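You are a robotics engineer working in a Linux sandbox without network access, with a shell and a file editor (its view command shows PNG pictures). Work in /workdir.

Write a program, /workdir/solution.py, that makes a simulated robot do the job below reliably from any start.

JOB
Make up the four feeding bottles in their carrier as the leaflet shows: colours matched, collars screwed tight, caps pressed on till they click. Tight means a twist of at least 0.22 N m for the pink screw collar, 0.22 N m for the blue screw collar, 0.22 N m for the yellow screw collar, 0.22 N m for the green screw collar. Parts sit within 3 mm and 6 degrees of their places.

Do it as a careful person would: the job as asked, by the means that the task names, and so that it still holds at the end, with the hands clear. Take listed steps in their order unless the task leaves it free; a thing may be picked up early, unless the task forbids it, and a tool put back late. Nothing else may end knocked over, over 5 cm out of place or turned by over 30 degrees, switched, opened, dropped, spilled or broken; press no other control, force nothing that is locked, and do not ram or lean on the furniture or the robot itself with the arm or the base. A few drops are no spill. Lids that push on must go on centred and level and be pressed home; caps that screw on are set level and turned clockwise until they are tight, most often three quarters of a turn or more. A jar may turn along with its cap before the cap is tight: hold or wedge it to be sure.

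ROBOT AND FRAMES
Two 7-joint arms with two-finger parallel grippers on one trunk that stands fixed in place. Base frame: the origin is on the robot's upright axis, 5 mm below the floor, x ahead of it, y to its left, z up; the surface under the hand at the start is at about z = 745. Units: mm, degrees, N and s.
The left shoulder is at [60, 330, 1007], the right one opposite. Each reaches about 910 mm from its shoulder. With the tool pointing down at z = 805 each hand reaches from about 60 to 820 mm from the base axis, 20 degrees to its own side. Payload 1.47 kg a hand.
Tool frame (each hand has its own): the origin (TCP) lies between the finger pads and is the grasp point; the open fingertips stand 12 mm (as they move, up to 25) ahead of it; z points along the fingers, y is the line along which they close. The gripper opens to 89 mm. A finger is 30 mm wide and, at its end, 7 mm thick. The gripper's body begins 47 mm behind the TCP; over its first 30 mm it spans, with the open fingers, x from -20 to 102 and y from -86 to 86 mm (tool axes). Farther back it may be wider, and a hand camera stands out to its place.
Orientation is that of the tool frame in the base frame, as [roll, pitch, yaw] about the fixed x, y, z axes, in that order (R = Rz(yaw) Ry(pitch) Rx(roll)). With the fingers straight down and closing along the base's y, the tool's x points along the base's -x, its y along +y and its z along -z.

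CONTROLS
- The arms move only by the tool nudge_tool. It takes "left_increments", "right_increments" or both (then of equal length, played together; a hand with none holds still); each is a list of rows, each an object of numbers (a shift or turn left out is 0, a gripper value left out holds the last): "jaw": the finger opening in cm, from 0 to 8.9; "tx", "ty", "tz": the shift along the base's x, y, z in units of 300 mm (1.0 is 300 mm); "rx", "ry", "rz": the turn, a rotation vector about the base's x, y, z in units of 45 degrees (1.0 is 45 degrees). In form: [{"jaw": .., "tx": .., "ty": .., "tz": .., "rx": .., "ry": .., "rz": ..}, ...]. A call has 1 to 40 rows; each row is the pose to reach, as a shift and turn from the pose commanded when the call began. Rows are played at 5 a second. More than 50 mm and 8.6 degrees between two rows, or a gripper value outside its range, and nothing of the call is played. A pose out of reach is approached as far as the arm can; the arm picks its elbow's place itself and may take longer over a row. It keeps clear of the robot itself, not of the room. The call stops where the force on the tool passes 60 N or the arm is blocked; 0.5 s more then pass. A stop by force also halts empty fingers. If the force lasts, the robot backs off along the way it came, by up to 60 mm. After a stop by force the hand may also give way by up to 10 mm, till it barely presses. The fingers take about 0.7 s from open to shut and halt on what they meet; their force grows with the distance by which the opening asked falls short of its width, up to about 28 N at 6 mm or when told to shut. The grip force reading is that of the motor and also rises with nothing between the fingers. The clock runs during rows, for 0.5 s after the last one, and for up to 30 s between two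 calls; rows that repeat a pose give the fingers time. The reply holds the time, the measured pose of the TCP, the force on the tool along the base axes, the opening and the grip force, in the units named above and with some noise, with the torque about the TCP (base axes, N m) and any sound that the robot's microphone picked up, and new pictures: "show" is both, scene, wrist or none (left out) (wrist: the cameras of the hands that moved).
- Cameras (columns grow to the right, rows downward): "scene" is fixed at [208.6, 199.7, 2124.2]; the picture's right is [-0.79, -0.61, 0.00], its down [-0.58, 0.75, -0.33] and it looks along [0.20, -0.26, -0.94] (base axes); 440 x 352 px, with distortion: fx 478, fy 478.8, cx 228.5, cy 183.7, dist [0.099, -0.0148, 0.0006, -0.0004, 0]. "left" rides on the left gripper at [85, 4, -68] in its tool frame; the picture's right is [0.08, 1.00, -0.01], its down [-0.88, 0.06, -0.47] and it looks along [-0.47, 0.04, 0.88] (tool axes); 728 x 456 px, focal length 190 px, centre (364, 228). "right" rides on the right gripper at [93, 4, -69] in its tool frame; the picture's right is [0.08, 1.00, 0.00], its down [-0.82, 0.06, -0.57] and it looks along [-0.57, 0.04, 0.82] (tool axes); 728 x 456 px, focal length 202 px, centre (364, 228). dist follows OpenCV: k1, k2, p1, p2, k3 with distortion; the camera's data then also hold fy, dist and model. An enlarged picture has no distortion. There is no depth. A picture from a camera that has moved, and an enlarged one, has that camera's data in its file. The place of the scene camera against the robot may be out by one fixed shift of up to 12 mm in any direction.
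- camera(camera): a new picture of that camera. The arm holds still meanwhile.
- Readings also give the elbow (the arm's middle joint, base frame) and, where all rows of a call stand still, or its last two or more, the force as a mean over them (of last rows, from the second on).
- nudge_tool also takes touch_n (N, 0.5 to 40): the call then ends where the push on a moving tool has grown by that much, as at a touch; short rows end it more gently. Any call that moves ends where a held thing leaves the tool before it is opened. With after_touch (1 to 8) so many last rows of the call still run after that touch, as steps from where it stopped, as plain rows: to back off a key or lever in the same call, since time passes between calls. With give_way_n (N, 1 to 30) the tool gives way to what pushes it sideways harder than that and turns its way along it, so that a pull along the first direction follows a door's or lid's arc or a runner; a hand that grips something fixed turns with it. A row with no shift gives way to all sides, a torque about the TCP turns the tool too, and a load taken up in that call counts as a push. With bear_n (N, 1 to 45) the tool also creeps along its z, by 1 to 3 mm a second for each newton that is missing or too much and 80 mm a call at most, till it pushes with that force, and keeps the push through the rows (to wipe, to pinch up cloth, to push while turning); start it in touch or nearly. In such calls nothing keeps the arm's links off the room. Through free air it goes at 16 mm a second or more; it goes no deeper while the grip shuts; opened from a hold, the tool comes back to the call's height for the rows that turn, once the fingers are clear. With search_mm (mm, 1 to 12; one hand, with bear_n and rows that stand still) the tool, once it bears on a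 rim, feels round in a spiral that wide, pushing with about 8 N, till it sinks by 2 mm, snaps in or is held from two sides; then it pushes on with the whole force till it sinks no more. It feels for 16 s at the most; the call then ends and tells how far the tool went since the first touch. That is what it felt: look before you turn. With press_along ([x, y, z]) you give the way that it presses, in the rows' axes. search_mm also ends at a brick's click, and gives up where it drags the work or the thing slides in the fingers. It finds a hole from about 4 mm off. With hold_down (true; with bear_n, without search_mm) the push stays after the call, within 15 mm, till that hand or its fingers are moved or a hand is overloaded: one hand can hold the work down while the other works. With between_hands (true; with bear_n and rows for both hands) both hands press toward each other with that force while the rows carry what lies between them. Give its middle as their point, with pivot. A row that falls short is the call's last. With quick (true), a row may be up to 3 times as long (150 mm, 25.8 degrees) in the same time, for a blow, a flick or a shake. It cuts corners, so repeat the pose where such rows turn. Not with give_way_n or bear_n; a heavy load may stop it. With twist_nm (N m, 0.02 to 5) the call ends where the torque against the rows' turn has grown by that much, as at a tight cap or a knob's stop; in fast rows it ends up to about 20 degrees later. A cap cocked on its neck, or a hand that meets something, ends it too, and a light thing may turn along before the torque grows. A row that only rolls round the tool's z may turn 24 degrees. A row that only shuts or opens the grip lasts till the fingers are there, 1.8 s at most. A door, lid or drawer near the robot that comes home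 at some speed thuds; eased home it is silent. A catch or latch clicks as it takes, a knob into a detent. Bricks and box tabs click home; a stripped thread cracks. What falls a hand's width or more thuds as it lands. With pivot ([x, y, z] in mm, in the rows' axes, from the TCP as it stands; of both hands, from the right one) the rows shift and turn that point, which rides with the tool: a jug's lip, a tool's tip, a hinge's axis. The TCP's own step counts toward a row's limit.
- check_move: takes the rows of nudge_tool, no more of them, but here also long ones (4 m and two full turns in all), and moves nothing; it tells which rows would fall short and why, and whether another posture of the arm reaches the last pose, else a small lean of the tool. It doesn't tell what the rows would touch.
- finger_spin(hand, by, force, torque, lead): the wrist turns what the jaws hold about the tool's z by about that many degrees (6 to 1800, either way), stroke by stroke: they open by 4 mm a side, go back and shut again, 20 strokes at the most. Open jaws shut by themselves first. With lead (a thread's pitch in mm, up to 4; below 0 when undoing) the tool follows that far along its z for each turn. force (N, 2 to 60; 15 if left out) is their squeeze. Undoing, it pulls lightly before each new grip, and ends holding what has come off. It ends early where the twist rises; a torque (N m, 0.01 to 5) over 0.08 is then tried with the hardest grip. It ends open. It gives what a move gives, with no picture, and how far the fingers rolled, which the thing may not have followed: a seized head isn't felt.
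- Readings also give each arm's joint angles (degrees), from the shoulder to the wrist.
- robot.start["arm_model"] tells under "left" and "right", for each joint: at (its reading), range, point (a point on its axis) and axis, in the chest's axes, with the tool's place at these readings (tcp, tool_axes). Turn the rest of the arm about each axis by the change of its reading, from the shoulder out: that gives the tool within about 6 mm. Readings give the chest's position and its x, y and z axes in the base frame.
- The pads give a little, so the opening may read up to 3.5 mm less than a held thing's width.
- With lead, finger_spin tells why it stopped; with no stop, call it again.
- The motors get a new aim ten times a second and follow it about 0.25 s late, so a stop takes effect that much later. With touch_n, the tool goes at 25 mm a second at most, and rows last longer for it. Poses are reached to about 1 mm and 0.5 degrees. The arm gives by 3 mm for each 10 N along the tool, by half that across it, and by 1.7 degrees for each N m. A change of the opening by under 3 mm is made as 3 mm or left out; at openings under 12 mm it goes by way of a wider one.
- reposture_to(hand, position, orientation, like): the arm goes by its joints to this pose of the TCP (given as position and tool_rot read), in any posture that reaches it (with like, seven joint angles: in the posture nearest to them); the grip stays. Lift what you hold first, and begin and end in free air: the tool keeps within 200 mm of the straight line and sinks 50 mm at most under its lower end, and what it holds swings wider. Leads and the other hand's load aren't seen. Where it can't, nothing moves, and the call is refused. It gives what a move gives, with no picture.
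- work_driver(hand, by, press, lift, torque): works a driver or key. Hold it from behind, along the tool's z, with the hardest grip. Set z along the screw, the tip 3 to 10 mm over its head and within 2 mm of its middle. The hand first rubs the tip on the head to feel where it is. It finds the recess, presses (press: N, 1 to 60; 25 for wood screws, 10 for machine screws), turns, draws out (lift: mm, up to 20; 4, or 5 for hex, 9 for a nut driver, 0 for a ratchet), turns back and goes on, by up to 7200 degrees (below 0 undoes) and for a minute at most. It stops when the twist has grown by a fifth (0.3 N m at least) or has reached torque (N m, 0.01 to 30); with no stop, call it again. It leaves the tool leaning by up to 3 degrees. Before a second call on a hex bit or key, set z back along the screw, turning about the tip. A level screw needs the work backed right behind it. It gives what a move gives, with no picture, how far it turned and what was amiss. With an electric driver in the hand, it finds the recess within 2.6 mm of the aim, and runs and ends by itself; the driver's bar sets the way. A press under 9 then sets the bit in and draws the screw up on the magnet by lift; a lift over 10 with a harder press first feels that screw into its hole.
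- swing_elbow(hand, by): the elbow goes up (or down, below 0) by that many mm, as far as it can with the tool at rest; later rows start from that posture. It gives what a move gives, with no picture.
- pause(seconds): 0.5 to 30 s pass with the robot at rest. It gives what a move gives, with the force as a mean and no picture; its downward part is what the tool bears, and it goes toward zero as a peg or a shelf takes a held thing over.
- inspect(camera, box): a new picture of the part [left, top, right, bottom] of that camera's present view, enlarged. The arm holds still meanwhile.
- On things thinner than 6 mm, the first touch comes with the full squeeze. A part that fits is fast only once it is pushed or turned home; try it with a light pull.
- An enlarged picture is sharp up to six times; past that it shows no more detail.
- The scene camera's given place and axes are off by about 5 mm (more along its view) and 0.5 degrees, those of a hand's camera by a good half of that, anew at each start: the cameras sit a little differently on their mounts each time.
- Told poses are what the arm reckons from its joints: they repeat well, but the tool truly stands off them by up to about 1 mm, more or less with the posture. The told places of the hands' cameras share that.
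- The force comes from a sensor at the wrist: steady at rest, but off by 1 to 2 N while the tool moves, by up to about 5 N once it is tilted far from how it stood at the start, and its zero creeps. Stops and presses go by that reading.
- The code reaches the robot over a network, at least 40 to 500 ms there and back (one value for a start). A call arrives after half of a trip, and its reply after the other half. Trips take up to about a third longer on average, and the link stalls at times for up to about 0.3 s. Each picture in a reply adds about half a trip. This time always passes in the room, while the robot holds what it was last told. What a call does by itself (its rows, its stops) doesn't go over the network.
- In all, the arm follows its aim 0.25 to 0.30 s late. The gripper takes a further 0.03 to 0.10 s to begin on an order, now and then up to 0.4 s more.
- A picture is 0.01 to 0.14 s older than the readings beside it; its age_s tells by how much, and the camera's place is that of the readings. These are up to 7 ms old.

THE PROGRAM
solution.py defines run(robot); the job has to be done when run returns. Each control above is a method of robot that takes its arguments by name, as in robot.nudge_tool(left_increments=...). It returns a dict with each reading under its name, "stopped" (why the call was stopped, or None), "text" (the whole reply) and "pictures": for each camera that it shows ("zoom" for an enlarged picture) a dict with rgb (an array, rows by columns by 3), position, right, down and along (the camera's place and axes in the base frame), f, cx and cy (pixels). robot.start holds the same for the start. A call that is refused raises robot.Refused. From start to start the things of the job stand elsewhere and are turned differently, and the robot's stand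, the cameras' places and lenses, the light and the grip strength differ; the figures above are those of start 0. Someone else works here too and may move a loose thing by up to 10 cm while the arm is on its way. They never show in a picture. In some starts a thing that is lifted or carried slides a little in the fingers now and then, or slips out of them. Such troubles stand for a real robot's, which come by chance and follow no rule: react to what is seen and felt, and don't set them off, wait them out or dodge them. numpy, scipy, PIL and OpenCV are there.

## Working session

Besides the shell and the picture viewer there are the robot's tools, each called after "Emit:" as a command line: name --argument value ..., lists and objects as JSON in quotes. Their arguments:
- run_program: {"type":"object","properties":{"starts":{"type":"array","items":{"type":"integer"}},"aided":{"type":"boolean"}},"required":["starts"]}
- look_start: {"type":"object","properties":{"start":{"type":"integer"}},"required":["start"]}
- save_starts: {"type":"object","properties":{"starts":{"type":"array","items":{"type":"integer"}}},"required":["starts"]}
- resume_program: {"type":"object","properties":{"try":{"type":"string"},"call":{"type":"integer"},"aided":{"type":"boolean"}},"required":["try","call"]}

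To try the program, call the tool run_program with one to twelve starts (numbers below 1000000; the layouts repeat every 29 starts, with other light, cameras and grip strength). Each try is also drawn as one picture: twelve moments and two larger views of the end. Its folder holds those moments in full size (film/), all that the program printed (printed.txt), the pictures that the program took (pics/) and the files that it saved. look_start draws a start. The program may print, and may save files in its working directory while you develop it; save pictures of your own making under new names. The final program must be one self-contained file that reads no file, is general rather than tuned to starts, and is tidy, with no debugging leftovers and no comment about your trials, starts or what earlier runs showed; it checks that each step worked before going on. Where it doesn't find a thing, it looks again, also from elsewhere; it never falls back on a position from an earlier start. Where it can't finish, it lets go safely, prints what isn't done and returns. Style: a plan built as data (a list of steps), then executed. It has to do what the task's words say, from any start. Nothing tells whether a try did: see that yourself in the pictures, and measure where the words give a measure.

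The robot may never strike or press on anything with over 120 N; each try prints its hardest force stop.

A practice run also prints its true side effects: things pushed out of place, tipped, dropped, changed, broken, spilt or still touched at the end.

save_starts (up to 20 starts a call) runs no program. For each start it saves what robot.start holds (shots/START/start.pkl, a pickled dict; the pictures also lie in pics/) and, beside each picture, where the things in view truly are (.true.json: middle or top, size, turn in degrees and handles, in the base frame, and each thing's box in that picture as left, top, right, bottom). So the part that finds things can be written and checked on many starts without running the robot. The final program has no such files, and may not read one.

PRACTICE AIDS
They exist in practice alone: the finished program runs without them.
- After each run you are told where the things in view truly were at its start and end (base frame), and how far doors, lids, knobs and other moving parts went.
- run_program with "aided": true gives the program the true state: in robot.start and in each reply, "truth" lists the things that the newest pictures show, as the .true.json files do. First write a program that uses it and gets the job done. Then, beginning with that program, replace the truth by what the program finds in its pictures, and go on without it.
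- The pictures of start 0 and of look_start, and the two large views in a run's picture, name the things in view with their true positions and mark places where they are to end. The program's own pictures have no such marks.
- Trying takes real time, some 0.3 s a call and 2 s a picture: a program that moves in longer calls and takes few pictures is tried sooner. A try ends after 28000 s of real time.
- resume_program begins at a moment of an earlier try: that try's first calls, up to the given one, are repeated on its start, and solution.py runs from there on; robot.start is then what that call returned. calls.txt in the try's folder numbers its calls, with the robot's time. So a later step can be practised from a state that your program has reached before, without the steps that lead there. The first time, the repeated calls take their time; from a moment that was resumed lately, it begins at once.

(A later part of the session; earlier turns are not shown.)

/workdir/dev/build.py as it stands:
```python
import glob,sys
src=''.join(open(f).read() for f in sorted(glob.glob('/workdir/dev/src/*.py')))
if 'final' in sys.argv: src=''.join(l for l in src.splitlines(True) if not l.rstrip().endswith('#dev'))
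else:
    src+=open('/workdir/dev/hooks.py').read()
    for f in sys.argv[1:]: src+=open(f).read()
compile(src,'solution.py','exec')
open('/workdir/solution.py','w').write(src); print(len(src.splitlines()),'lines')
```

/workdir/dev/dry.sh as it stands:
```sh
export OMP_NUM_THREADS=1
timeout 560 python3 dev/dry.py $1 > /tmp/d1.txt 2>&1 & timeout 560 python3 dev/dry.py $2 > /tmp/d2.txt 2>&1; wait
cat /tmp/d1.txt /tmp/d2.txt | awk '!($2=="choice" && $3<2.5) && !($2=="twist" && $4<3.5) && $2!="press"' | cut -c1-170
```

```bash
cd /workdir && sed -n 1,400p dev/src/g_job.py
```

```text
# ---------------------------------------------------------------- the job

TABLE_GUESS = 740
SURVEYS = ((360, 600, 140, 420), (350, 650, 185, 465), (340, 580, 105, 385), (400, 675, 130, 410))
TIGHT, FIRM = 0.3, 0.5      # twists: the least that is accepted, and what is aimed for
PRESS = 50                  # the hardest push on a cap
MOST_MOVES = 100
MOST_TROUBLES = 7           # failures in a row after which a pocket is given up


class Job(Arms):
    """The steps of the job. Each one checks its own result and raises Trouble if it is not good."""

    def __init__(self, robot):
        super().__init__(robot)
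        self.unfolded = self.oriented = False
        self.surveys, self.positioned, self.pockets = 0, None, list(COLOURS)
        self.fast, self.tries, self.holds = {COLLAR: [], CAP: []}, Counter(), []
        self.troubles, self.taken, self.random = [], [], np.random.default_rng(0)

    def whim(self):
        """A random cost that grows with each failure, so that the next try differs from the last."""
        return 0.5 * len(self.troubles) * self.random.random()

    def staleness(self, stance):
        """The added cost of a way to take a part that is like ways which have failed again and again."""
        alike = [old for old in self.taken
                 if old.hand is stance.hand and angle(old.grip.part.axis, stance.grip.part.axis) < 15]
        return self.whim() + 2 * len(alike[1:])

    # ---- finding things

    def unfold(self):
        """Bring both arms into an elbow-up posture, with the cameras on the far side of the hands."""
        for hand in sorted(self.hands, key=lambda hand: -hand.sign * hand.p[1]):
            p = hand.chain.points[0] + [390, 0, 45]
            hand.go(p, pace=45)
            hand.reposture(p, outward(hand, p, 0), Chain.EASY)
        self.unfolded = True

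    def survey(self):
        """Pictures of the whole table top, from somewhat different places each time."""
        near, far, inner, outer = SURVEYS[self.surveys % len(SURVEYS)]
        self.surveys += 1
        views = []
        for hand in sorted(self.hands, key=lambda hand: hand.sign * hand.p[1]):
            for x, y in (near, inner), (far, inner), (far, outer), (near, outer):
                R = outward(hand, hand.chain.points[0] + X, 25)
                self.travel(hand, np.array([x, y * hand.sign, TABLE_GUESS + 260.0]), R, jaw=89)
                views.append(hand.zoom((108, 0, 620, 320), np.vstack([h.body() for h in self.hands])))
            self.park(hand)
        return views

    def get_bearings(self):
        """Find the carrier, calibrate both cameras on it, feel its height, and then find everything else."""
        self.scene = None
        views = self.survey()
        carrier, view = spot_carrier(views[:2] + views[4:6], TABLE_GUESS, (0.9, 0.95, 1, 1.05, 1.1))
        carrier, close, plate = carrier.refit([view], (3, 3, 0.01), 3, 0.03), {}, None
        if carrier.match < 0.4:
            raise Trouble("the carrier was not found")
        for hand in self.hands:
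            self.park(self.other(hand))
            close[hand] = [self.view_carrier(hand, carrier, *pose) for pose in ((-90, 175), (0, 270), (90, 175))]
            carrier = calibrate(hand.lens, close[hand], carrier, plate)
            plate = carrier.centre[2] + PLATE * carrier.size
            view, patch = close[hand][1], np.r_[carrier.centre[:2], plate] + circle(15, 3) * 15
            white = np.median(view.read(view.rgb, view.pixels(patch)), 0)
            hand.lens.gain = white.mean() / white
        self.map_scene(views, carrier, [BOTTLE])
        felt = {}
        for hand in self.hands[::-1]:
            felt[hand] = self.touch_plate(hand)
            seen = carrier.refit([self.view_carrier(hand, carrier, 0, 175)], (3, 3, 2), 1)
            if seen.match < 0.45 or abs(felt[hand] - plate) > 9.5:
                raise Trouble("the carrier is not where it was seen")
        size = None
        for _ in range(2):
            found = [calibrate(hand.lens, close[hand], carrier, felt[hand], size) for hand in self.hands]
            size = (found[0].size + found[1].size) / 2
            [log("calibrated", h.side, h.lens.error, c.centre, c.yaw, "%.3f" % c.size, felt[h]) for h, c in zip(self.hands, found)]  #dev
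        self.map_scene(views, Carrier((found[0].centre + found[1].centre) / 2, found[0].yaw, size), SEATS)
        self.oriented = True

    def map_scene(self, views, carrier, kinds):
        scene = Scene(carrier)
        scene.find_fixtures(views)
        scene.name_pockets(views)
        scene.take_stock(views, kinds)
        self.scene = scene

    def view_carrier(self, hand, carrier, spin, rise, margin=50):
        far = length((carrier.centre - hand.chain.points[0])[:2])
        R = outward(hand, carrier.centre, np.clip((far - 620) / 6, 0, 35))
        self.travel(hand, carrier.centre + R[:, 2] / R[2, 2] * rise, R @ turn(Z, spin), jaw=89)
        return self.look(hand, [ring.middle for ring in carrier.rings()], margin)

    def touch_plate(self, hand):
        """The height of the carrier's plate, felt between its rings."""
        size = self.scene.size
        spot = Part(POST, self.scene.carrier.centre + Z * (PLATE + 3 - height(POST)) * size, Z, size)
        stance = self.best(self.stances(hand, spot, pokes(spot, height(POST))), "touch the carrier")
        self.park(self.other(hand))
        self.travel(hand, stance.p + Z * 130, stance.R, stance.q, jaw=stance.grip.width)
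        hand.go(stance.p + Z * 45)
        left = hand.feel(stance.p - Z * 15, stance.R, gently=22)
        self.lift(hand, 100)
        return spot.head[2] - 15 + left

    def look_again(self):
        """Find the carrier and the loose parts afresh."""
        views, scene = self.survey(), self.scene
        guesses = [scene.carrier, spot_carrier(views[:2] + views[4:6], scene.table, [scene.size])[0]]
        fits = []
        for guess in guesses:
            trial = copy(scene)
            trial.move_carrier(guess)
            near = sorted(views, key=lambda view: -view.trust(guess.centre))[:3]
            fits.append(trial.carrier.refit(near, (4, 4, 0.1), 2, cover=trial.stacked()))
        log("carrier again", *[(c.centre, c.yaw, c.match) for c in fits])  #dev
        scene.move_carrier(max(fits, key=lambda carrier: carrier.match))
        scene.find_fixtures(views)
        hand = min(self.hands, key=lambda hand: length(hand.p - scene.carrier.centre))
        scene.take_stock(views + [self.view_carrier(hand, scene.carrier, spin, 235, 110) for spin in (-70, 70)], SEATS)

    def sight_stack(self, view, colour, cover=()):
        """Bring the places of the carrier and of one pocket's stack up to date from a close picture."""
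        scene = self.scene
        carrier = scene.carrier.refit([view], (2, 2, 0.2), 1, cover=[*cover, *scene.stacked()])
        log("carrier", carrier.centre, "%.1f %.2f" % (carrier.yaw, carrier.match))  #dev
        if carrier.match > 0.4:
            scene.move_carrier(carrier)
        stack = scene.stacks[colour] or [scene.ring(colour)]
        cover = [*cover, *scene.stacked(but=colour), *(r for r in scene.carrier.rings() if scene.stacks[colour])]
        stack = fit([view], lambda v: [part.moved(v) for part in stack], (1.5, 1.5, 0.01), cover)
        if not shows([view], stack[-1]):
            if scene.stacks[colour] and colour not in self.fast.get(stack[-1].kind, ()):
                scene.stacks[colour].pop()
            raise Trouble(f"the {colour} pocket is not as it was left")
        if scene.stacks[colour]:
            scene.stacks[colour] = stack
        else:
            shift = stack[0].foot - scene.ring(colour).foot
            scene.move_carrier(replace(scene.carrier, centre=scene.carrier.centre + shift))

    # ---- choosing

    def best(self, stances, purpose):
        if not stances:
            raise Trouble(f"no hand can {purpose}")
        return min(stances, key=lambda s: s.cost + s.grip.cost + self.whim())

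    def placings(self, hand, choices, kind, colour):
        """Stances that set a part on its seat, for those grips that leave its foot free."""
        choices = [grip for grip in choices if grip.proud < DROP and grip.part.axis[2] < -0.2]
        return self.stances(hand, self.scene.seat(kind, colour), choices, self.scene.stacks[colour])

    def choose(self, kind, pockets):
        """The part to take next, the stance to take it in, and its pocket.

        A part that sits badly in the carrier comes first, then those that have fallen over, then far pockets.
        """
        pockets = sorted(pockets, key=lambda colour: -self.scene.ring(colour).foot[0])
        parts = [part for part in self.scene.loose if part.kind is kind]
        parts = [part for part in parts if self.scene.on_carrier(part.middle)] or parts
        rounds = [([part], pockets) for part in parts if part.fallen] + [(parts, [colour]) for colour in pockets]
        model = Part(kind, 0 * Z, Z, self.scene.size)
        choices = grips(model) + end_grips(model)

        @lru_cache(None)
        def placing_costs(hand, colour):
            return {s.grip: s.cost for s in self.placings(hand, choices, kind, colour)[::-1]}

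        def price(part, stance, colour):
            cost = placing_costs(stance.hand, colour).get(stance.grip, np.inf)
            if part.fallen and stance.grip.proud > 10:
                passed_on = placing_costs(self.other(stance.hand), colour)
                cost = min([cost] + [3.5 + grip.cost + c for grip, c in passed_on.items()])
            return cost + stance.cost + stance.grip.cost + self.staleness(stance)

        from_above = [grip for grip in choices if grip.part.axis[2] < -0.6 and grip.proud < DROP]
        for candidates, colours in rounds:
            options = []
            for part, hand in product(candidates, self.hands):
                if matching := [colour for colour in colours if own_colour(kind, colour) == part.colour]:
                    stances = self.stances(hand, part, choices if part.fallen else from_above, self.under(part))
                    options += [(price(*option), *option) for option in product([part], stances, matching)]
            options = [option for option in options if option[0] < np.inf]
            if options:
                log("choice", *[(o[0], o[1].foot, o[1].tilt, o[2].hand.side, angle(o[2].grip.part.axis, -Z), o[2].grip.width, o[2].spin, o[2].cost, o[3]) for o in [min(options, key=lambda option: option[0])]][0])  #dev
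                return min(options, key=lambda option: option[0])[1:]
        return None

    def under(self, part):
        """The stack that a part is perched on, if any."""
        return [p for p in self.scene.stacked() if length((p.foot - part.middle)[:2]) < 20]

    # ---- taking and placing

    @staticmethod
    def grasp(hand, part, grip):
        hand.shut_on(grip)
        hand.held = replace(grip, part=part.carried(-hand.p @ hand.R, hand.R.T))

    def sight_loose(self, part, stance):
        """Look at a loose part from close by; if it does not show plainly, look from elsewhere too and fit it anew."""
        hand, scene, jaw = stance.hand, self.scene, stance.grip.width + SPARE
        cover = [p for p in scene.loose + scene.stacked() if p is not part and length(p.foot - part.foot) < 160]
        self.hover(stance, part.at(part.kind.core[1]), jaw)
        views = [self.look(hand, [part.foot, part.head], 42)]
        seen = refit_either(views, part, ((3, 3, 2.5), 5), ((6, 6, 5), 12), cover)
        if part.tilt < 8 and part.foot[2] < scene.floor(part.foot) + 2:
            standing = replace(part, foot=np.r_[part.foot[:2], scene.floor(part.foot)])
            seen = plainer(refit(views, standing, (3, 3, 0.7), 1.5, cover), seen)
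        if seen.match < 0.58:
            self.hover(stance, part.at(part.kind.core[1]), jaw, slant=22, elsewhere=True)
            views.append(self.look(hand, [part.foot, part.head], 55))
            seen, rival = refit(views, seen, (2, 2, 2), 3, cover), scene.scrutinise(views, part, cover)
            log("scrutiny", seen.middle, seen.tilt, seen.match, rival.middle, rival.tilt, rival.match)  #dev
            seen = plainer(seen, rival) if rival.match > 0.48 else seen
        if not shows(views, seen):
            scene.doubted.append(part)
            raise Trouble(f"the {part.kind.name} is not where it was seen")
        return scene.grounded(seen)

    def pick(self, part, stance):
        """Look at a loose part, take it and lift it."""
        hand, scene = stance.hand, self.scene
        self.park(self.other(hand))
        others = [p for p in scene.loose if p is not part]
        for _ in range(3):
            part = self.sight_loose(part, stance)
            scene.loose = others + [part]
            same = self.stances(hand, part, [stance.grip], self.under(part))
            if not same:
                raise Rethink(f"the {part.kind.name} needs another grip")
            alike = [s for s in same if angle(s.R.T, stance.R.T).max() < 25]
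            stance = self.best(alike or same, f"take the {part.kind.name}")
            if alike:
                break
        left = self.lower(hand, stance.p, stance.R, -stance.R[:, 2] if part.fallen else Z, gently=5)
        if left > 2.5:
            raise Trouble(f"the fingers met something beside the {part.kind.name}")
        self.grasp(hand, part, stance.grip)
        scene.loose = others
        self.lift(hand, 85)

    def sight_load(self, hand):
        """Measure how a part really sits in the fingers; tells whether it is seen there."""
        def posed(v):
            spin = Rot.from_rotvec([v[4], v[3], 0], degrees=True).as_matrix()
            pivot = Z * (fingertip(hand.opening) - 6)
            return [hand.held.part.carried(pivot - spin @ pivot + v[:3], spin).carried(hand.p, hand.R)]

        def fitted(spread, swing=0):
            return fit([view], lambda v: posed(v + [0, 0, 0, swing, 0]), spread)[0]

        view = hand.load_view(self.look(hand, [hand.load.foot, hand.load.head], 40))
        seen = plainer(fitted((1.5, 0.6, 1.0, 2, 0.7)), fitted((4, 0.6, 5, 8, 1)))
        if seen.match < 0.5:
            rival = max((fitted((5, 1, 5, 8, 6), swing) for swing in range(-66, 67, 12)), key=lambda part: part.match)
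            seen = rival if rival.match > 0.55 else seen
        log("load", (seen.middle - hand.load.middle) @ hand.R, "lean %.1f" % angle(seen.axis, hand.load.axis), seen.match)  #dev
        if shown := shows([view], seen, 0.55):
            hand.held = replace(hand.held, part=seen.carried(-hand.p @ hand.R, hand.R.T))
        return shown

    def hand_over(self, giver, colour):
        """Pass a part to the other hand, in a grip from which that one can set it in place."""
        taker, part = self.other(giver), giver.load
        placing = {s.grip: s.cost for s in self.placings(taker, grips(part), part.kind, colour)[::-1]}
        meeting, options = np.array([470, 0, self.scene.table + 290]), []
        for axis in leaning(*grid([50, 70, 90, 110], 90 * taker.sign + np.array([-25, 0, 25])).T):
            shown = replace(part, axis=axis, foot=meeting - axis * height(part.kind) / 2)
            takes = self.stances(taker, shown, list(placing), aloft=True)[:60]
            for give in self.stances(giver, shown, [giver.held], aloft=True)[:16:2] if takes else ():
                apart = np.min([gap_between(np.array([take.balls(back, 4) for take in takes]), give.balls(0, 4))
                                for back in (0, 15, 40)], 0)
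                options += [(give.cost + take.cost + take.grip.cost + placing[take.grip] + 3 * np.exp(-gap / 4),
                             give, take) for take, gap in zip(takes, apart) if gap > 2.5]
        if not options:
            self.put_back(giver)
            raise Rethink(f"the {part.kind.name} had to be laid down for another grip")
        _, give, take = min(options, key=lambda option: option[0])
        log("handover", give.p, give.R[:, 2], take.p, take.R[:, 2], np.degrees(give.q), np.degrees(take.q))  #dev
        way = -take.R[:, 2]
        self.travel(giver, give.p, give.R, give.q)
        self.travel(taker, take.p + way * 55, take.R, take.q, jaw=take.grip.width + SPARE)
        self.sight_load(giver)
        view = giver.load_view(self.look(taker, [giver.load.foot, giver.load.head], 40))
        seen = refit_either([view], giver.load, ((1.5, 1.5, 1.5), 1.5), ((5, 5, 5), 8))
        if not shows([view], seen):
            raise Trouble(f"the {part.kind.name} is not seen in the other hand")
        p, R = take.grip.pose(seen, take.R[:, 1])
        taker.go(p + way * 45, R)
        if taker.feel(p, R, way) > 2.5:
            taker.go(p + way * 70)
            raise Trouble("the hands met too early")
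        try:
            self.grasp(taker, seen, take.grip)
            giver.let_go()
        finally:
            empty = giver if taker.held else taker
            empty.go(empty.aim[0] - empty.R[:, 2] * 80, pace=20)
        self.park(giver)
        return taker

    def place(self, hand, colour):
        """Set the part in a hand on its seat, let go, and look whether it sits."""
        kind, scene, clicks = hand.held.part.kind, self.scene, hand.clicks
        for _ in range(4):
            stance = self.best(self.placings(hand, [hand.held], kind, colour), f"set the {kind.name} in place")
            top = (scene.stacks[colour] or [scene.ring(colour)])[-1]
            self.hover(stance, top.head)
            if not self.sight_load(hand):
                hand.check_load(doubt=True)
                raise Trouble(f"the {kind.name} is not seen in the fingers")
            self.sight_stack(self.look(hand, [top.head, scene.ring(colour).foot], 62), colour, [hand.load])
            seat = scene.seat(kind, colour)
            p, R = hand.held.pose(seat.moved(Z * hand.held.proud), stance.R[:, 1])
            if angle(R[:, 2], stance.R[:, 2]) < 5:
                if self.settle(hand, p, R):
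                    break
                self.lift(hand, 30)
        else:
            raise Trouble(f"the {kind.name} does not go onto its seat")
        hand.let_go()
        scene.stacks[colour].append(seat)
        self.lift(hand, 36)
        self.check_top(stance, colour)
        if kind is CAP and hand.clicks > clicks:
            self.fast[CAP].append(colour)

    def settle(self, hand, p, R):
        """Feel a held part down onto its seat, and where it catches just short of that, a little to each side.

        Tells whether it may be let go. A collar that has reached its thread would lift the bottle, so it stays.
        """
        kind = hand.held.part.kind
        seated, caught = {COLLAR: (4, 8.5), CAP: (4, 8.5), TEAT: (3, 12)}.get(kind, (3, 3))
        left = self.lower(hand, p - Z * 0.7, R, gently=15) - 0.7
        log("placed", kind.name, "left %.1f" % left, hand.p - p, hand.force)  #dev
        for shift in np.vstack([0 * X, circle(1, 1.6) * 0.9, circle(1, 1.1) * 1.9]):
            if not seated < left < 14:
                break
            depth, touch = (5, 8) if kind is COLLAR and left < caught else (0.7, 4)
            hand.go(p + shift + Z * (left + 2.5), R)
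            left = hand.feel(p + shift - Z * depth, R, gently=20, touch=touch) - depth
            log("   again", shift, "left %.1f" % left)  #dev
            hand.check_load()
        return left < caught

    def check_top(self, stance, colour):
        """Look whether the top part of a stack sits as it should; if it does not seem to, look from elsewhere too."""
        scene, views = self.scene, []
        seat = scene.stacks[colour][-1]
        cover = [part for part in scene.stacked() + scene.carrier.rings() if part is not seat]
        for elsewhere in (False, True):
            self.hover(stance, seat.head, slant=22, elsewhere=elsewhere)
            views.append(self.look(stance.hand, [seat.head, scene.ring(colour).foot], 42))
            seen = refit_either(views, seat, ((1.5, 1.5, 1), 1), ((4, 4, 5), 8), cover)
            log("top", seat.kind.name, colour, seen.middle - seat.middle, "tilt %.1f" % seen.tilt)  #dev
            shown = shows(views, seen)
            if shown and sits(seen, seat):
                if length(shift := (seen.middle - seat.middle) * [1, 1, 0]) > 2:
                    scene.stacks[colour] = [part.moved(shift) for part in scene.stacks[colour]]
                return seen
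        scene.stacks[colour].pop()
        if not shown:
            raise Trouble(f"the {seat.kind.name} is not in its place in the {colour} pocket")
        scene.loose.append(seen)
        raise Rethink(f"the {seat.kind.name} in the {colour} pocket sits askew")

    def free_spots(self, hand):
        """Some roomy spots on the trays, well apart, the handiest first."""
        spots = grid(np.arange(*CHART[0], 15), np.arange(*CHART[1], 15), [0])
        spots = spots[self.scene.on_tray(spots, -40)]
        spots[:, 2] = self.scene.floor(spots)
        room = np.minimum(self.scene.obstacles().query(spots + Z * 25)[0], 60)
        costs = length(spots - hand.chain.points[0] - X * 450) / 20 - room + [10 * self.whim() for _ in spots]
        found = []
        for _ in range(10):
            found.append(spots[costs.argmin()])
            costs[length(spots - found[-1]) < 35] = np.inf
        return found

    def put_back(self, hand):
        """Set the part in a hand down on a free spot of a tray, upright if the grip allows.

        Where the fingers stand out below the part, they go down till they touch and let it sink the rest.
        """
        scene, kind, around, spots = self.scene, hand.held.part.kind, self.scene.obstacles(), self.free_spots(hand)
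        leans = [*product((0, *kind.tilts)[kind is TUBE:], (180, 90, 270, 0)),
                 *product((hand.load.tilt, angle(hand.held.part.axis, -Z)), range(0, 360, 45))]
        for (tilt, heading), rise, spot in [*product(leans, (0, 7), spots), *product(leans, [22], spots)]:
            axis = leaning(tilt, heading)
            foot = spot + (Z * rest_height(kind, tilt) - axis * [1, 1, 0] * height(kind) / 2) * scene.size
            part = replace(hand.load, foot=foot, axis=axis)
            if around.query(part.cloud())[0].min() < 6:
```

```bash
cd /workdir && sed -n 400,780p dev/src/g_job.py
```

```text
            if around.query(part.cloud())[0].min() < 6:
                continue
            for stance in self.stances(hand, part.moved(Z * rise), [hand.held])[:1]:
                self.park(self.other(hand))
                self.travel(hand, stance.p + Z * 130, stance.R, stance.q)
                hand.feel(stance.p - Z * (rise + 3), stance.R, gently=rise + 15)
                hand.let_go()
                scene.loose.append(part)
                return self.lift(hand, 70)
        raise Trouble(f"there is no room to set the {kind.name} down")

    def make_room(self, kind):
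        """Set aside the standing part that is nearest to a loose one of a kind; tells whether there was one."""
        loose = self.scene.loose
        pairs = [(length(part.middle - stuck.middle), part) for part, stuck in product(loose, loose)
                 if stuck.kind is kind and part.kind is not kind and not part.fallen]
        for gap, part in sorted(pairs, key=lambda pair: pair[0]):
            upright = grips(part, BANDS[part.kind][:1], TILTS[:5])
            if gap < 110 and (stances := [s for hand in self.hands for s in self.stances(hand, part, upright)]):
                stance = self.best(stances, f"take the {part.kind.name}")
                self.pick(part, stance)
                self.put_back(stance.hand)
                return True
        return False

    def add(self, kind):
        """Take one part of a kind and set it in a pocket that lacks it."""
        choice = self.choose(kind, self.lacking(kind))
        if not choice and self.make_room(kind):
            raise Rethink(f"room had to be made round the {kind.name}")
        if not choice:
            raise Trouble(f"no {kind.name} was found that a hand can take")
        part, stance, colour = choice
        self.taken.append(stance)
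        self.pick(part, stance)
        hand = stance.hand
        if not self.placings(hand, [hand.held], kind, colour):
            hand = self.hand_over(hand, colour)
        self.place(hand, colour)

    # ---- screwing

    def plan_twist(self, colour):
        """A stance that holds a bottle from the side, and the other hand's stances along a stroke on its collar."""
        bottle, collar = self.scene.seat(BOTTLE, colour), self.scene.seat(COLLAR, colour).moved(-Z * 4)
        stack, options = [self.scene.seat(kind, colour) for kind in (BOTTLE, TUBE, TEAT, COLLAR)], []
        for holder, turner in permutations(self.hands):
            holds = self.stances(holder, bottle, grips(bottle, HOLDING_BANDS, (72, 80, 87)), stack)[:16]
            if not holds:
                continue
            turns = self.stances(turner, collar, grips(collar, BANDS[COLLAR][:1], TILTS[:7] + (40,)), stack)
            balls = np.array([stance.balls() for stance in turns])
            for hold in holds if turns else ():
                apart = np.minimum(*(gap_between(balls + [0, 0, rise, 0], hold.balls()) for rise in (0, 30)))
                arms_apart = gap_between(bulky(balls), bulky(hold.balls()))
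                free = {(stance.grip, stance.spin): replace(stance, cost=stance.cost + 4 * np.exp(-wide / 15))
                        for stance, gap, wide in zip(turns, apart, arms_apart) if gap > 7 and wide > 15}
                tried = sum(old.hand is holder and length(old.p - hold.p) < 30 and angle(old.R[:, 2], hold.R[:, 2]) < 25
                            for old in self.holds)
                for stance in free.values():
                    stroke = [stance]
                    while len(stroke) < 12 and (after := free.get((stance.grip, (stroke[-1].spin - 10) % 360))):
                        if np.abs(after.q - stroke[-1].q).max() > 0.6:
                            break
                        stroke.append(after)
                        cost = hold.cost + 2 * stance.grip.cost + max(s.cost for s in stroke) + 10 / (len(stroke) - 1)
                        options.append((cost + 2 * tried, hold, list(stroke)))
        return min([option for option in options if len(option[2]) > 3], key=lambda option: option[0], default=None)

    def screw(self, colour):
        """Hold a bottle with one hand and screw its collar tight with the other."""
        plan, scene = self.plan_twist(colour), self.scene
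        if not plan:
            raise Trouble(f"the hands cannot both get at the {colour} bottle")
        _, hold, stroke = plan
        holder, middle = hold.hand, stroke[len(stroke) // 2]
        turner, grip = middle.hand, middle.grip
        log("twist", colour, plan[0], holder.side, hold.R[:, 2], hold.p, np.degrees(hold.q), "turner tilt", angle(grip.part.axis, -Z), len(stroke))  #dev
        self.holds.append(hold)
        self.park(turner)
        self.travel(holder, hold.p + Z * 125, hold.R, hold.q, jaw=hold.grip.width + SPARE + 2)
        if self.lower(holder, hold.p, hold.R, gently=0, touch=6) > 3:
            raise Trouble(f"the hand met something beside the {colour} bottle")
        holder.shut_on(hold.grip, loaded=True)
        collar = scene.stacks[colour][-1]
        self.hover(middle, collar.head, jaw=grip.width + SPARE, slant=15)
        view = self.look(turner, collar.middle, 50)
        collar = refit_either([view], collar, ((2, 2, 1), 1), ((3, 3, 4), 6), scene.stacks[colour][:-1])
        if not shows([view], collar):
            raise Trouble(f"the {colour} collar is not seen on its bottle")
        collar = replace(collar, foot=collar.middle - Z * length(collar.middle - collar.foot), axis=Z)
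        if self.lower(turner, *grip.pose(collar, middle.R[:, 1]), gently=0) > 2.5:
            raise Trouble(f"the fingers met something beside the {colour} collar")
        twist = self.wind(holder, stroke, collar)
        scene.stacks[colour][-1] = scene.seat(COLLAR, colour).moved(Z * (TIGHT_SEAT - SEATS[COLLAR]) * scene.size)
        self.lift(turner, 45)
        holder.back_off()
        proud = self.check_top(middle, colour).foot[2] - scene.stacks[colour][-1].foot[2]
        log("screwed", colour, "twist %.2f" % twist)  #dev
        self.park(turner)
        self.lift(holder, 125)
        if twist < TIGHT or proud > 3.5:
            raise Trouble(f"the {colour} collar does not screw down tight")
        self.fast[COLLAR].append(colour)

    @staticmethod
    def wind(holder, stroke, collar):
        """Turn a collar clockwise, stroke by stroke, until it is firm; returns the twist that the holder felt."""
        turner, grip, sweep = stroke[0].hand, stroke[0].grip, 10 * (len(stroke) - 1)

        def pose(done):
            return grip.pose(collar.moved(-Z * LEAD * (wound + done) / 360), turn(Z, -done) @ stroke[0].R[:, 1])

        def felt():
            """The twists about the collar's axis that the two hands feel."""
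            holder.note(turner.reply)
            return np.array([sign * (hand.torque + np.cross(hand.p - collar.foot, hand.force) / 1000)[2]
                             for hand, sign in ((turner, 1), (holder, -1))])

        def finished():
            return max(twists) >= FIRM or sum(np.greater(twists, TIGHT)) > 12 or sum(np.greater(twists, 0.1)) > 50

        wound, done, twists = 0.0, sweep / 2, [0.0]
        while wound < 1100 and not finished():
            back = turner.play(paced([turner.aim] + [pose(a) for a in np.linspace(done, 0, 12)], 20))
            begun = done = 0.0 if back else angle(turner.R[:, 1], stroke[0].R[:, 1])
            slack = felt()
            turner.shut_on(grip, loaded=True)
            while done < sweep - 2 and not finished() and not turner.fell_short():
                if twists[-1] < 0.1:
                    free = turner.play([pose(a) for a in np.arange(sweep, done, -4)[::-1]], loaded=True, twist_nm=0.1)
                    done = max(done, angle(turner.R[:, 1], stroke[0].R[:, 1]))
                    if free or turner.fell_short():
                        break
                done += 2
                turner.go(*pose(done), loaded=True)
                twists.append((felt() - slack).min())
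                log("   snug %.0f twist %.2f %.2f" % (wound + done, *(felt() - slack)), turner.force)  #dev
            log("   stroke %.0f twist %.2f %.2f" % (wound + done, *(felt() - slack)), turner.force, turner.opening)  #dev
            turner.set_jaw(grip.width + 8, loaded=True)
            wound += done - begun
            if done - begun < 15:
                break
        return max(twists)

    # ---- capping

    def press(self, colour):
        """Push a cap home with the fingertips."""
        cap = self.scene.stacks[colour][-1]
        stances = [replace(stance, cost=stance.cost + length(hand.p - cap.foot) / 500) for hand in self.hands
                   for stance in self.stances(hand, cap, pokes(cap, height(CAP)), self.scene.stacks[colour])]
        stance = self.best(stances, f"press the {colour} bottle's cap")
        hand = stance.hand
        self.park(self.other(hand))
        self.travel(hand, stance.p + Z * 25, stance.R, stance.q, jaw=stance.grip.width)
        slack, clicks = hand.force[2], hand.clicks
        left = hand.feel(stance.p - Z * 5, stance.R, gently=15) - 5
        log("press from %.1f" % left, hand.side, angle(stance.R[:, 2], -Z))  #dev
        if not -3.5 < left < 11:
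            raise Trouble(f"the cap of the {colour} bottle is not felt where it should be")
        self.bear_down(hand, stance, slack, clicks)
        hand.play(paced([hand.aim, (stance.p + Z * 5, stance.R)], 8), loaded=True)
        self.lift(hand, 25)
        self.check_top(stance, colour)
        if hand.clicks == clicks:
            raise Rethink(f"the cap of the {colour} bottle did not click")
        self.fast[CAP].append(colour)

    @staticmethod
    def bear_down(hand, stance, slack, clicks):
        """Push down till a click. The first steps show how the arm gives, and the full push makes up for that."""
        touched, drift = np.r_[stance.p[:2], hand.p[2]], np.zeros(3)
        for _ in range(10):
            off = (touched - hand.p) * [1, 1, 0]
            drift += 0.3 * off
            hand.play([(hand.aim[0] + 0.7 * off + drift - Z * 3.5, stance.R @ hand.R.T @ hand.aim[1])], loaded=True)
            push = hand.force[2] - slack
            log("   push", hand.p - stance.p, hand.force)  #dev
            if hand.clicks > clicks or hand.p[2] < stance.p[2] - 8:
                return
            if push > 18:
                touched[2], more = hand.p[2], 1.2 * PRESS / push
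                spin = Rot.from_rotvec(more * Rot.from_matrix(hand.aim[1] @ hand.R.T).as_rotvec()).as_matrix()
                hand.go(touched + more * (hand.aim[0] - hand.p), spin @ stance.R, pace=2.5, loaded=True,
                        touch_n=float(PRESS - push))
                log("   pushed", hand.p - stance.p, hand.reply["stopped"])  #dev
                return

    # ---- the carrier

    def workable(self, carrier):
        """Whether both hands could get at every bottle, with the carrier at a place."""
        scene = self.scene
        self.scene = copy(scene)
        self.scene.move_carrier(carrier)
        self.scene.loose = [part for part in scene.loose if part.kind in (COLLAR, CAP)]
        self.scene.stacks = {c: [self.scene.seat(kind, c) for kind in (BOTTLE, TEAT, COLLAR)] for c in COLOURS}
        far_first = sorted(self.unfastened(COLLAR), key=lambda colour: -self.scene.ring(colour).foot[0])
        good = all((plan := self.plan_twist(colour)) and len(plan[2]) > 5 and plan[0] < 7 for colour in far_first)
        self.scene = scene
        return good

    def free_places(self):
        """Places that the carrier can be slid to in a straight line, with how far each is."""
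        scene, start = self.scene, self.scene.carrier
        low = np.vstack([scene.fixtures(), *(part.cloud()[::5] for part in scene.loose)])
        low = low[(low[:, 2] < scene.table + 60) & (length(low - start.centre) < 330)]
        table = Delaunay(scene.fixtures()[::3, :2])
        sides, places = np.multiply(CARRIER, scene.size), []
        for x, y, yaw in grid(np.arange(-160, 61, 10), np.arange(-100, 101, 10), np.arange(-24, 25, 6)):
            shift = np.array([x, y, 0])
            swept = (within(low, start.centre + shift * k, start.yaw + yaw * k, sides + 14 * k).any()
                     for k in (1, 0.75, 0.5, 0.25))
            if table.find_simplex((start.centre + shift - X * 60)[:2]) >= 0 and not any(swept):
                places.append((length(shift), replace(start, centre=start.centre + shift, yaw=start.yaw + yaw)))
        return places

    def unpositioned(self):
        """The pockets that still need both hands, unless the carrier is known to stand well for that."""
        unmoved = self.positioned and length(self.positioned.centre - self.scene.carrier.centre) < 15
        return [] if unmoved else self.unfastened(COLLAR)

    def position_carrier(self):
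        """Slide the carrier nearer, no farther than needed, if both hands could not get at every bottle.

        If it will not slide, the work goes on where it stands.
        """
        def stretch(carrier):
            reach = max(length((ring.foot - hand.chain.points[0])[:2])
                        for ring, hand in product(carrier.rings(), self.hands))
            return abs(reach - 680) + abs((carrier.yaw + 45) % 90 - 45)

        places = self.free_places() if len(self.troubles) < 4 else []
        goals = [min(near, key=stretch) for limit in (42, 70, 100, 170)
                 if (near := [place for far, place in places if far <= limit])]
        goal = next((goal for goal in [self.scene.carrier, *goals] if self.workable(goal)), self.scene.carrier)
        if goal is not self.scene.carrier:
            self.slide_carrier(goal)
            self.look_again()
        self.positioned = goal

    def slide_carrier(self, goal):
        """Take the carrier by one of its rings and slide it over the table."""
        log("slide", self.scene.carrier, goal)  #dev
        moved, options = copy(self.scene), []
        moved.move_carrier(goal)
        for hand, colour in product(self.hands, COLOURS):
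            ring = self.scene.ring(colour)
            for stance in self.stances(hand, ring, grips(ring), self.scene.stacks[colour])[:20]:
                p, R = stance.grip.pose(moved.ring(colour), turn(Z, goal.yaw - self.scene.carrier.yaw) @ stance.R[:, 1])
                path = paced([(stance.p, stance.R), (p, R)], 10, 2)
                options.append((stance.cost + stance.grip.cost, colour, stance, path))
        bystanders = cKDTree(np.vstack([self.scene.fixtures(), *(part.cloud() for part in self.scene.loose)]))
        for _, colour, stance, path in sorted(options, key=lambda option: option[0]):
            hand, ring = stance.hand, self.scene.ring(colour)
            if gaps(bystanders, hand.balls(*map(np.array, zip(*path)), opening=stance.grip.width + SPARE)).min() > 6:
                self.park(self.other(hand))
                self.hover(stance, ring.head, jaw=stance.grip.width + SPARE)
                self.sight_stack(self.look(hand, ring.middle, 70), colour)
                if self.lower(hand, *stance.grip.pose(self.scene.ring(colour), stance.R[:, 1])) > 3:
                    raise Trouble("the fingers met something beside the carrier's ring")
                hand.shut_on(stance.grip)
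                slid = hand.play(path, touch_n=12)
                hand.set_jaw(stance.grip.width + SPARE)
                self.lift(hand, 60)
                if not slid:
                    raise Trouble("the carrier did not slide")
                self.scene = moved
                return
        raise Trouble("no hand can slide the carrier")

    # ---- steps and their retries

    def lacking(self, kind):
        """The pockets whose stacks have no part of a kind yet."""
        return [colour for colour in self.pockets if len(self.scene.stacks[colour]) <= list(SEATS).index(kind)]

    def unfastened(self, kind):
        """The pockets whose collar, or cap, is not fast yet."""
        return [colour for colour in self.pockets if colour not in self.fast[kind]]

    def add_fastened(self, kind, fasten):
        """Fasten a collar or cap that is on its seat, or else set the next one there."""
        loose = [colour for colour in self.unfastened(kind) if colour not in self.lacking(kind)]
        colour = min(loose, key=lambda colour: self.tries[kind, colour], default=None)
        if colour and (self.tries[kind, colour] < 2 or not self.lacking(kind)):
            self.tries[kind, colour] += 1
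            fasten(self, colour)
        else:
            self.add(kind)

    def stand_clear(self):
        """Set down whatever is held, let go, and take both hands out of the way, the upper one first."""
        for hand in sorted(self.hands, key=lambda hand: (bool(hand.held), -hand.p[2])):
            if hand.held:
                self.put_back(hand)
            if hand.squeeze > 4:
                hand.back_off()
            if hand.p[2] < TABLE_GUESS + 200:
                self.lift(hand, 60)
            self.park(hand)

    def attempt(self, step):
        """Make one move toward a step's goal. After trouble, stand clear and look again first."""
        try:
            if self.troubles and not isinstance(self.troubles[-1], Rethink):
                self.stand_clear()
                if self.oriented:
                    self.look_again()
                self.troubles[-1] = Rethink()
            else:
                mark(self, step, len(self.troubles))  #dev
                step.action(self, *step.arguments)
                self.troubles, self.taken = [], []
        except (Trouble, self.hands[0].robot.Refused) as trouble:
            self.troubles.append(trouble)
            print(f"{step.title}: {trouble}")
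            log("TROUBLE", step.title, trouble)  #dev
        if len(self.troubles) >= MOST_TROUBLES:
            self.give_up(step.open(self))

    def give_up(self, pockets):
        """Leave some pockets as they are, so that the others can still be finished."""
        self.pockets = [colour for colour in self.pockets if colour not in pockets]
        self.troubles, self.taken = self.troubles[-1:], []

    def finish(self):
        for _ in range(3):
            try:
                return self.stand_clear()
            except (Trouble, self.hands[0].robot.Refused) as trouble:
                print(f"take the hands clear: {trouble}")

    def left_to_do(self):
        if not self.scene:
            return ["the carrier and the parts were not found"]
        flaws = {COLLAR: "not screwed tight", CAP: "not clicked shut"}
        lacks = {colour: [f"no {kind.name}" for kind in list(SEATS)[len(stack):]]
                 + [words for kind, words in flaws.items() if colour not in self.fast[kind]]
                 for colour, stack in self.scene.stacks.items()}
        return [f"the {colour} pocket ({', '.join(items)})" for colour, items in lacks.items() if items]


@dataclass(frozen=True)
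class Step:
    title: str
    open: object            # tells from a job for which pockets the step's goal does not hold yet
    action: object          # a method of Job that brings the goal nearer
    arguments: tuple = ()


PLAN = [Step("unfold the arms", lambda job: [] if job.unfolded else job.pockets, Job.unfold),
        Step("find the carrier and the parts", lambda job: [] if job.oriented else job.pockets, Job.get_bearings),
        Step("have the carrier within reach", Job.unpositioned, Job.position_carrier),
        Step("stand the bottles in their pockets", lambda job: job.lacking(BOTTLE), Job.add, (BOTTLE,)),
        Step("put in the vent tubes", lambda job: job.lacking(TUBE), Job.add, (TUBE,)),
        Step("put on the teats", lambda job: job.lacking(TEAT), Job.add, (TEAT,)),
        Step("screw on the collars", lambda job: job.unfastened(COLLAR), Job.add_fastened, (COLLAR, Job.screw)),
        Step("press on the caps", lambda job: job.unfastened(CAP), Job.add_fastened, (CAP, Job.press))]


def run(robot):
    job = Job(robot)
    for _ in range(MOST_MOVES):
        step = next((step for step in PLAN if step.open(job)), None)
        if not step:
            break
        job.attempt(step)
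    job.finish()
    print("\n".join(f"Not done: {item}" for item in job.left_to_do()) or "All four bottles are made up.")
```

```bash
cd /workdir && python3 dev/build.py && bash dev/dry.sh "8 19 1 23 0" "14 5 17 18 7"
```

```text
2094 lines
===== 8
 199.7 choice 6.75 [776.61 301.13 741.35] 72.42 left 58.00 8.07 0 0.36 pink
 217.5 handover [ 483.13   20.53 1028.51] [-0.19 -0.06 -0.98] [ 452.55  -37.43 1059.54] [ 0.32  0.69 -0.64] [32.99 15.49 -0.87 86.43  8.78 85.68 89.96] [ 33.01 -21.46  -2
left 0 sim 934 calls 304 pics 94 cpu 51
===== 19
left 0 sim 907 calls 299 pics 92 cpu 46
===== 1
  31.2 slide Carrier(centre=array([713.65, -65.8 , 741.7 ]), yaw=np.float64(-103.77823133712191), size=np.float64(1.05972248193806), match=0.0) Carrier(centre=array([673.
 496.3 twist pink 3.79 left [-0.   -0.98 -0.17] [723.88  -1.11 830.14] [   5.02   68.74    7.98   59.26   80.85   73.09 -126.28] turner tilt 22.00 6
 575.8 twist blue 4.46 right [ 0.    0.98 -0.17] [ 720.86 -113.51  830.14] [  -6.01   66.17    7.94   63.79   74.82   81.24 -128.65] turner tilt 40.00 6
left 0 sim 946 calls 302 pics 93 cpu 47
===== 23
  30.0 slide Carrier(centre=array([706.84,  92.69, 746.05]), yaw=np.float64(24.49647443515054), size=np.float64(0.9914532836165497), match=0.0) Carrier(centre=array([666.
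 475.8 twist green 3.72 right [ 0.    0.98 -0.17] [717.32  34.49 830.08] [   8.25   68.71    7.93   59.33   82.87   70.6  -126.37] turner tilt 32.00 8
 554.2 twist blue 4.12 left [-0.   -1.   -0.05] [707.   143.32 827.62] [ -10.22   68.02    8.42   65.43   77.3    87.8  -132.7 ] turner tilt 32.00 6
left 0 sim 914 calls 300 pics 93 cpu 46
===== 0
left 0 sim 919 calls 300 pics 92 cpu 51
===== 14
 173.4 choice 4.78 [851.17 477.59 827.82] 179.47 left 148.00 8.23 170 0.13 green
 185.8 handover [ 471.51   20.64 1034.77] [-0.18 -0.97 -0.18] [ 470.    -51.87 1056.76] [ 0.    0.94 -0.34] [  9.01   7.95   0.82 122.49  81.56  83.92  69.01] [ 10.22  -5
 230.5 choice 8.22 [ 715.87 -200.71  755.77] 74.22 right 90.00 20.89 50 1.21 yellow
 243.5 handover [ 451.48   29.7  1064.34] [ 0.91 -0.42 -0.  ] [ 484.72   31.56 1067.1 ] [-0.32 -0.69 -0.64] [ 72.49  14.7   -1.88 115.77 -85.94  94.02  -9.41] [ 13.96   9
 527.8 twist pink 4.07 left [-0.17 -0.97 -0.17] [685.66 158.68 836.01] [ -10.61   68.18    8.04   58.92   65.48   93.53 -128.07] turner tilt 32.00 6
left 0 sim 967 calls 311 pics 96 cpu 55
===== 5
 196.1 choice 6.92 [754.28 481.66 809.41] 135.98 left 82.00 8.05 0 0.51 green
 213.9 handover [ 476.87    9.74 1053.73] [-0.34 -0.49 -0.8 ] [ 470.    -41.17 1071.82] [ 0.    0.77 -0.64] [22.11 12.18  0.02 93.15 35.81 84.96 97.  ] [ 18.37  -8.97  -0
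left 0 sim 948 calls 307 pics 94 cpu 52
===== 17
 172.4 choice 4.21 [713.41 363.4  817.29] 157.35 left 180.00 7.98 150 0.20 blue
 184.6 handover [ 470.     17.69 1031.89] [ 0. -1. -0.] [ 470.    -53.16 1031.89] [ 0.  1. -0.] [  9.72   5.52   0.63 132.84  97.71  83.12   1.18] [  4.21   4.7    0.55 1
left 0 sim 943 calls 305 pics 94 cpu 55
===== 18
left 0 sim 906 calls 303 pics 92 cpu 52
===== 7
 202.7 choice 3.84 [ 642.1  -164.08  756.65] 81.67 left 58.00 43.57 20 0.90 green
left 0 sim 897 calls 296 pics 92 cpu 50
```

```bash
cd /workdir && ls runs/035_start95 | head -40; grep -n "handover\|TROUBLE\|STEP\|choice" runs/035_start95/log.txt | cut -c1-220 | head -40
```

```text
calls.txt
film
film.png
k0202_bottle.jpg
k0216_bottle.jpg
k0218_ring.jpg
k0233_bottle.jpg
k0238_bottle.jpg
k0253_bottle.jpg
k0255_ring.jpg
k0269_bottle.jpg
k0285_bottle.jpg
k0305_bottle.jpg
k0307_ring.jpg
k0322_bottle.jpg
k0333_bottle.jpg
k0353_bottle.jpg
k0355_ring.jpg
k0369_bottle.jpg
k0387_tube.jpg
k0402_tube.jpg
k0404_bottle.jpg
k0418_tube.jpg
k0434_tube.jpg
k0461_tube.jpg
k0462_tube.jpg
log.txt
pics
printed.txt
s02.pkl
s03.pkl
s04.pkl
s05.pkl
s06.pkl
s07.pkl
s08.pkl
solution.py
1:   0.0 STEP 0 unfold the arms 0 cpu 0
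4:  11.1 STEP 1 find the carrier and the parts 0 cpu 1
40: 162.5 STEP 2 have the carrier within reach 0 cpu 81
41: 162.5 STEP 3 stand the bottles in their pockets 0 cpu 87
42: 162.5 choice 0.11 [ 658.2 -339.5  739.8] 0.00 right 0.00 54.24 180 0.01 yellow
52: 233.2 STEP 4 stand the bottles in their pockets 0 cpu 89
53: 233.2 choice 0.32 [ 636.5 -169.5  739.8] 0.00 right 12.00 54.24 200 0.05 green
64: 269.7 STEP 5 stand the bottles in their pockets 0 cpu 91
65: 269.7 choice 0.07 [651.7 203.5 739.8] 0.00 left 0.00 54.24 170 0.01 pink
78: 322.2 STEP 6 stand the bottles in their pockets 0 cpu 96
79: 322.2 choice 0.07 [702.8 402.3 739.8] 0.00 left 0.00 54.24 190 0.05 blue
91: 369.8 STEP 7 put in the vent tubes 0 cpu 102
92: 369.8 choice 1.88 [ 793.4 -197.9  740.8] 75.45 right 58.00 22.40 220 0.61 green
102: 418.2 STEP 8 put in the vent tubes 0 cpu 109
103: 418.2 choice 7.52 [778.7 299.4 740.1] 71.72 left 58.00 8.01 350 1.42 pink
106: 442.8 handover [ 453.2   -7.2 1021.2] [ 0.5  0.8 -0.2] [ 487.3  -37.1 1060.1] [-0.3  0.7 -0.6] [  68.2   32.9   -2.3   86.6  -60.2  109.3 -102.8] [ 13.    9.7   1.  100.6  48.9  85.  -32.3]
111: 471.8 TROUBLE put in the vent tubes the left hand has no clear way
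112: 471.8 TROUBLE put in the vent tubes the left hand has no clear way
113: 471.8 TROUBLE put in the vent tubes the left hand has no clear way
114: 471.8 TROUBLE put in the vent tubes the left hand has no clear way
115: 471.8 TROUBLE put in the vent tubes the left hand has no clear way
116: 471.8 TROUBLE put in the vent tubes the left hand has no clear way
117: 471.8 TROUBLE put in the vent tubes the left hand has no clear way
118: 471.8 TROUBLE put on the teats the left hand has no clear way
119: 471.8 TROUBLE put on the teats the left hand has no clear way
120: 471.8 TROUBLE put on the teats the left hand has no clear way
121: 471.8 TROUBLE put on the teats the left hand has no clear way
122: 471.8 TROUBLE put on the teats the left hand has no clear way
123: 471.8 TROUBLE put on the teats the left hand has no clear way
```

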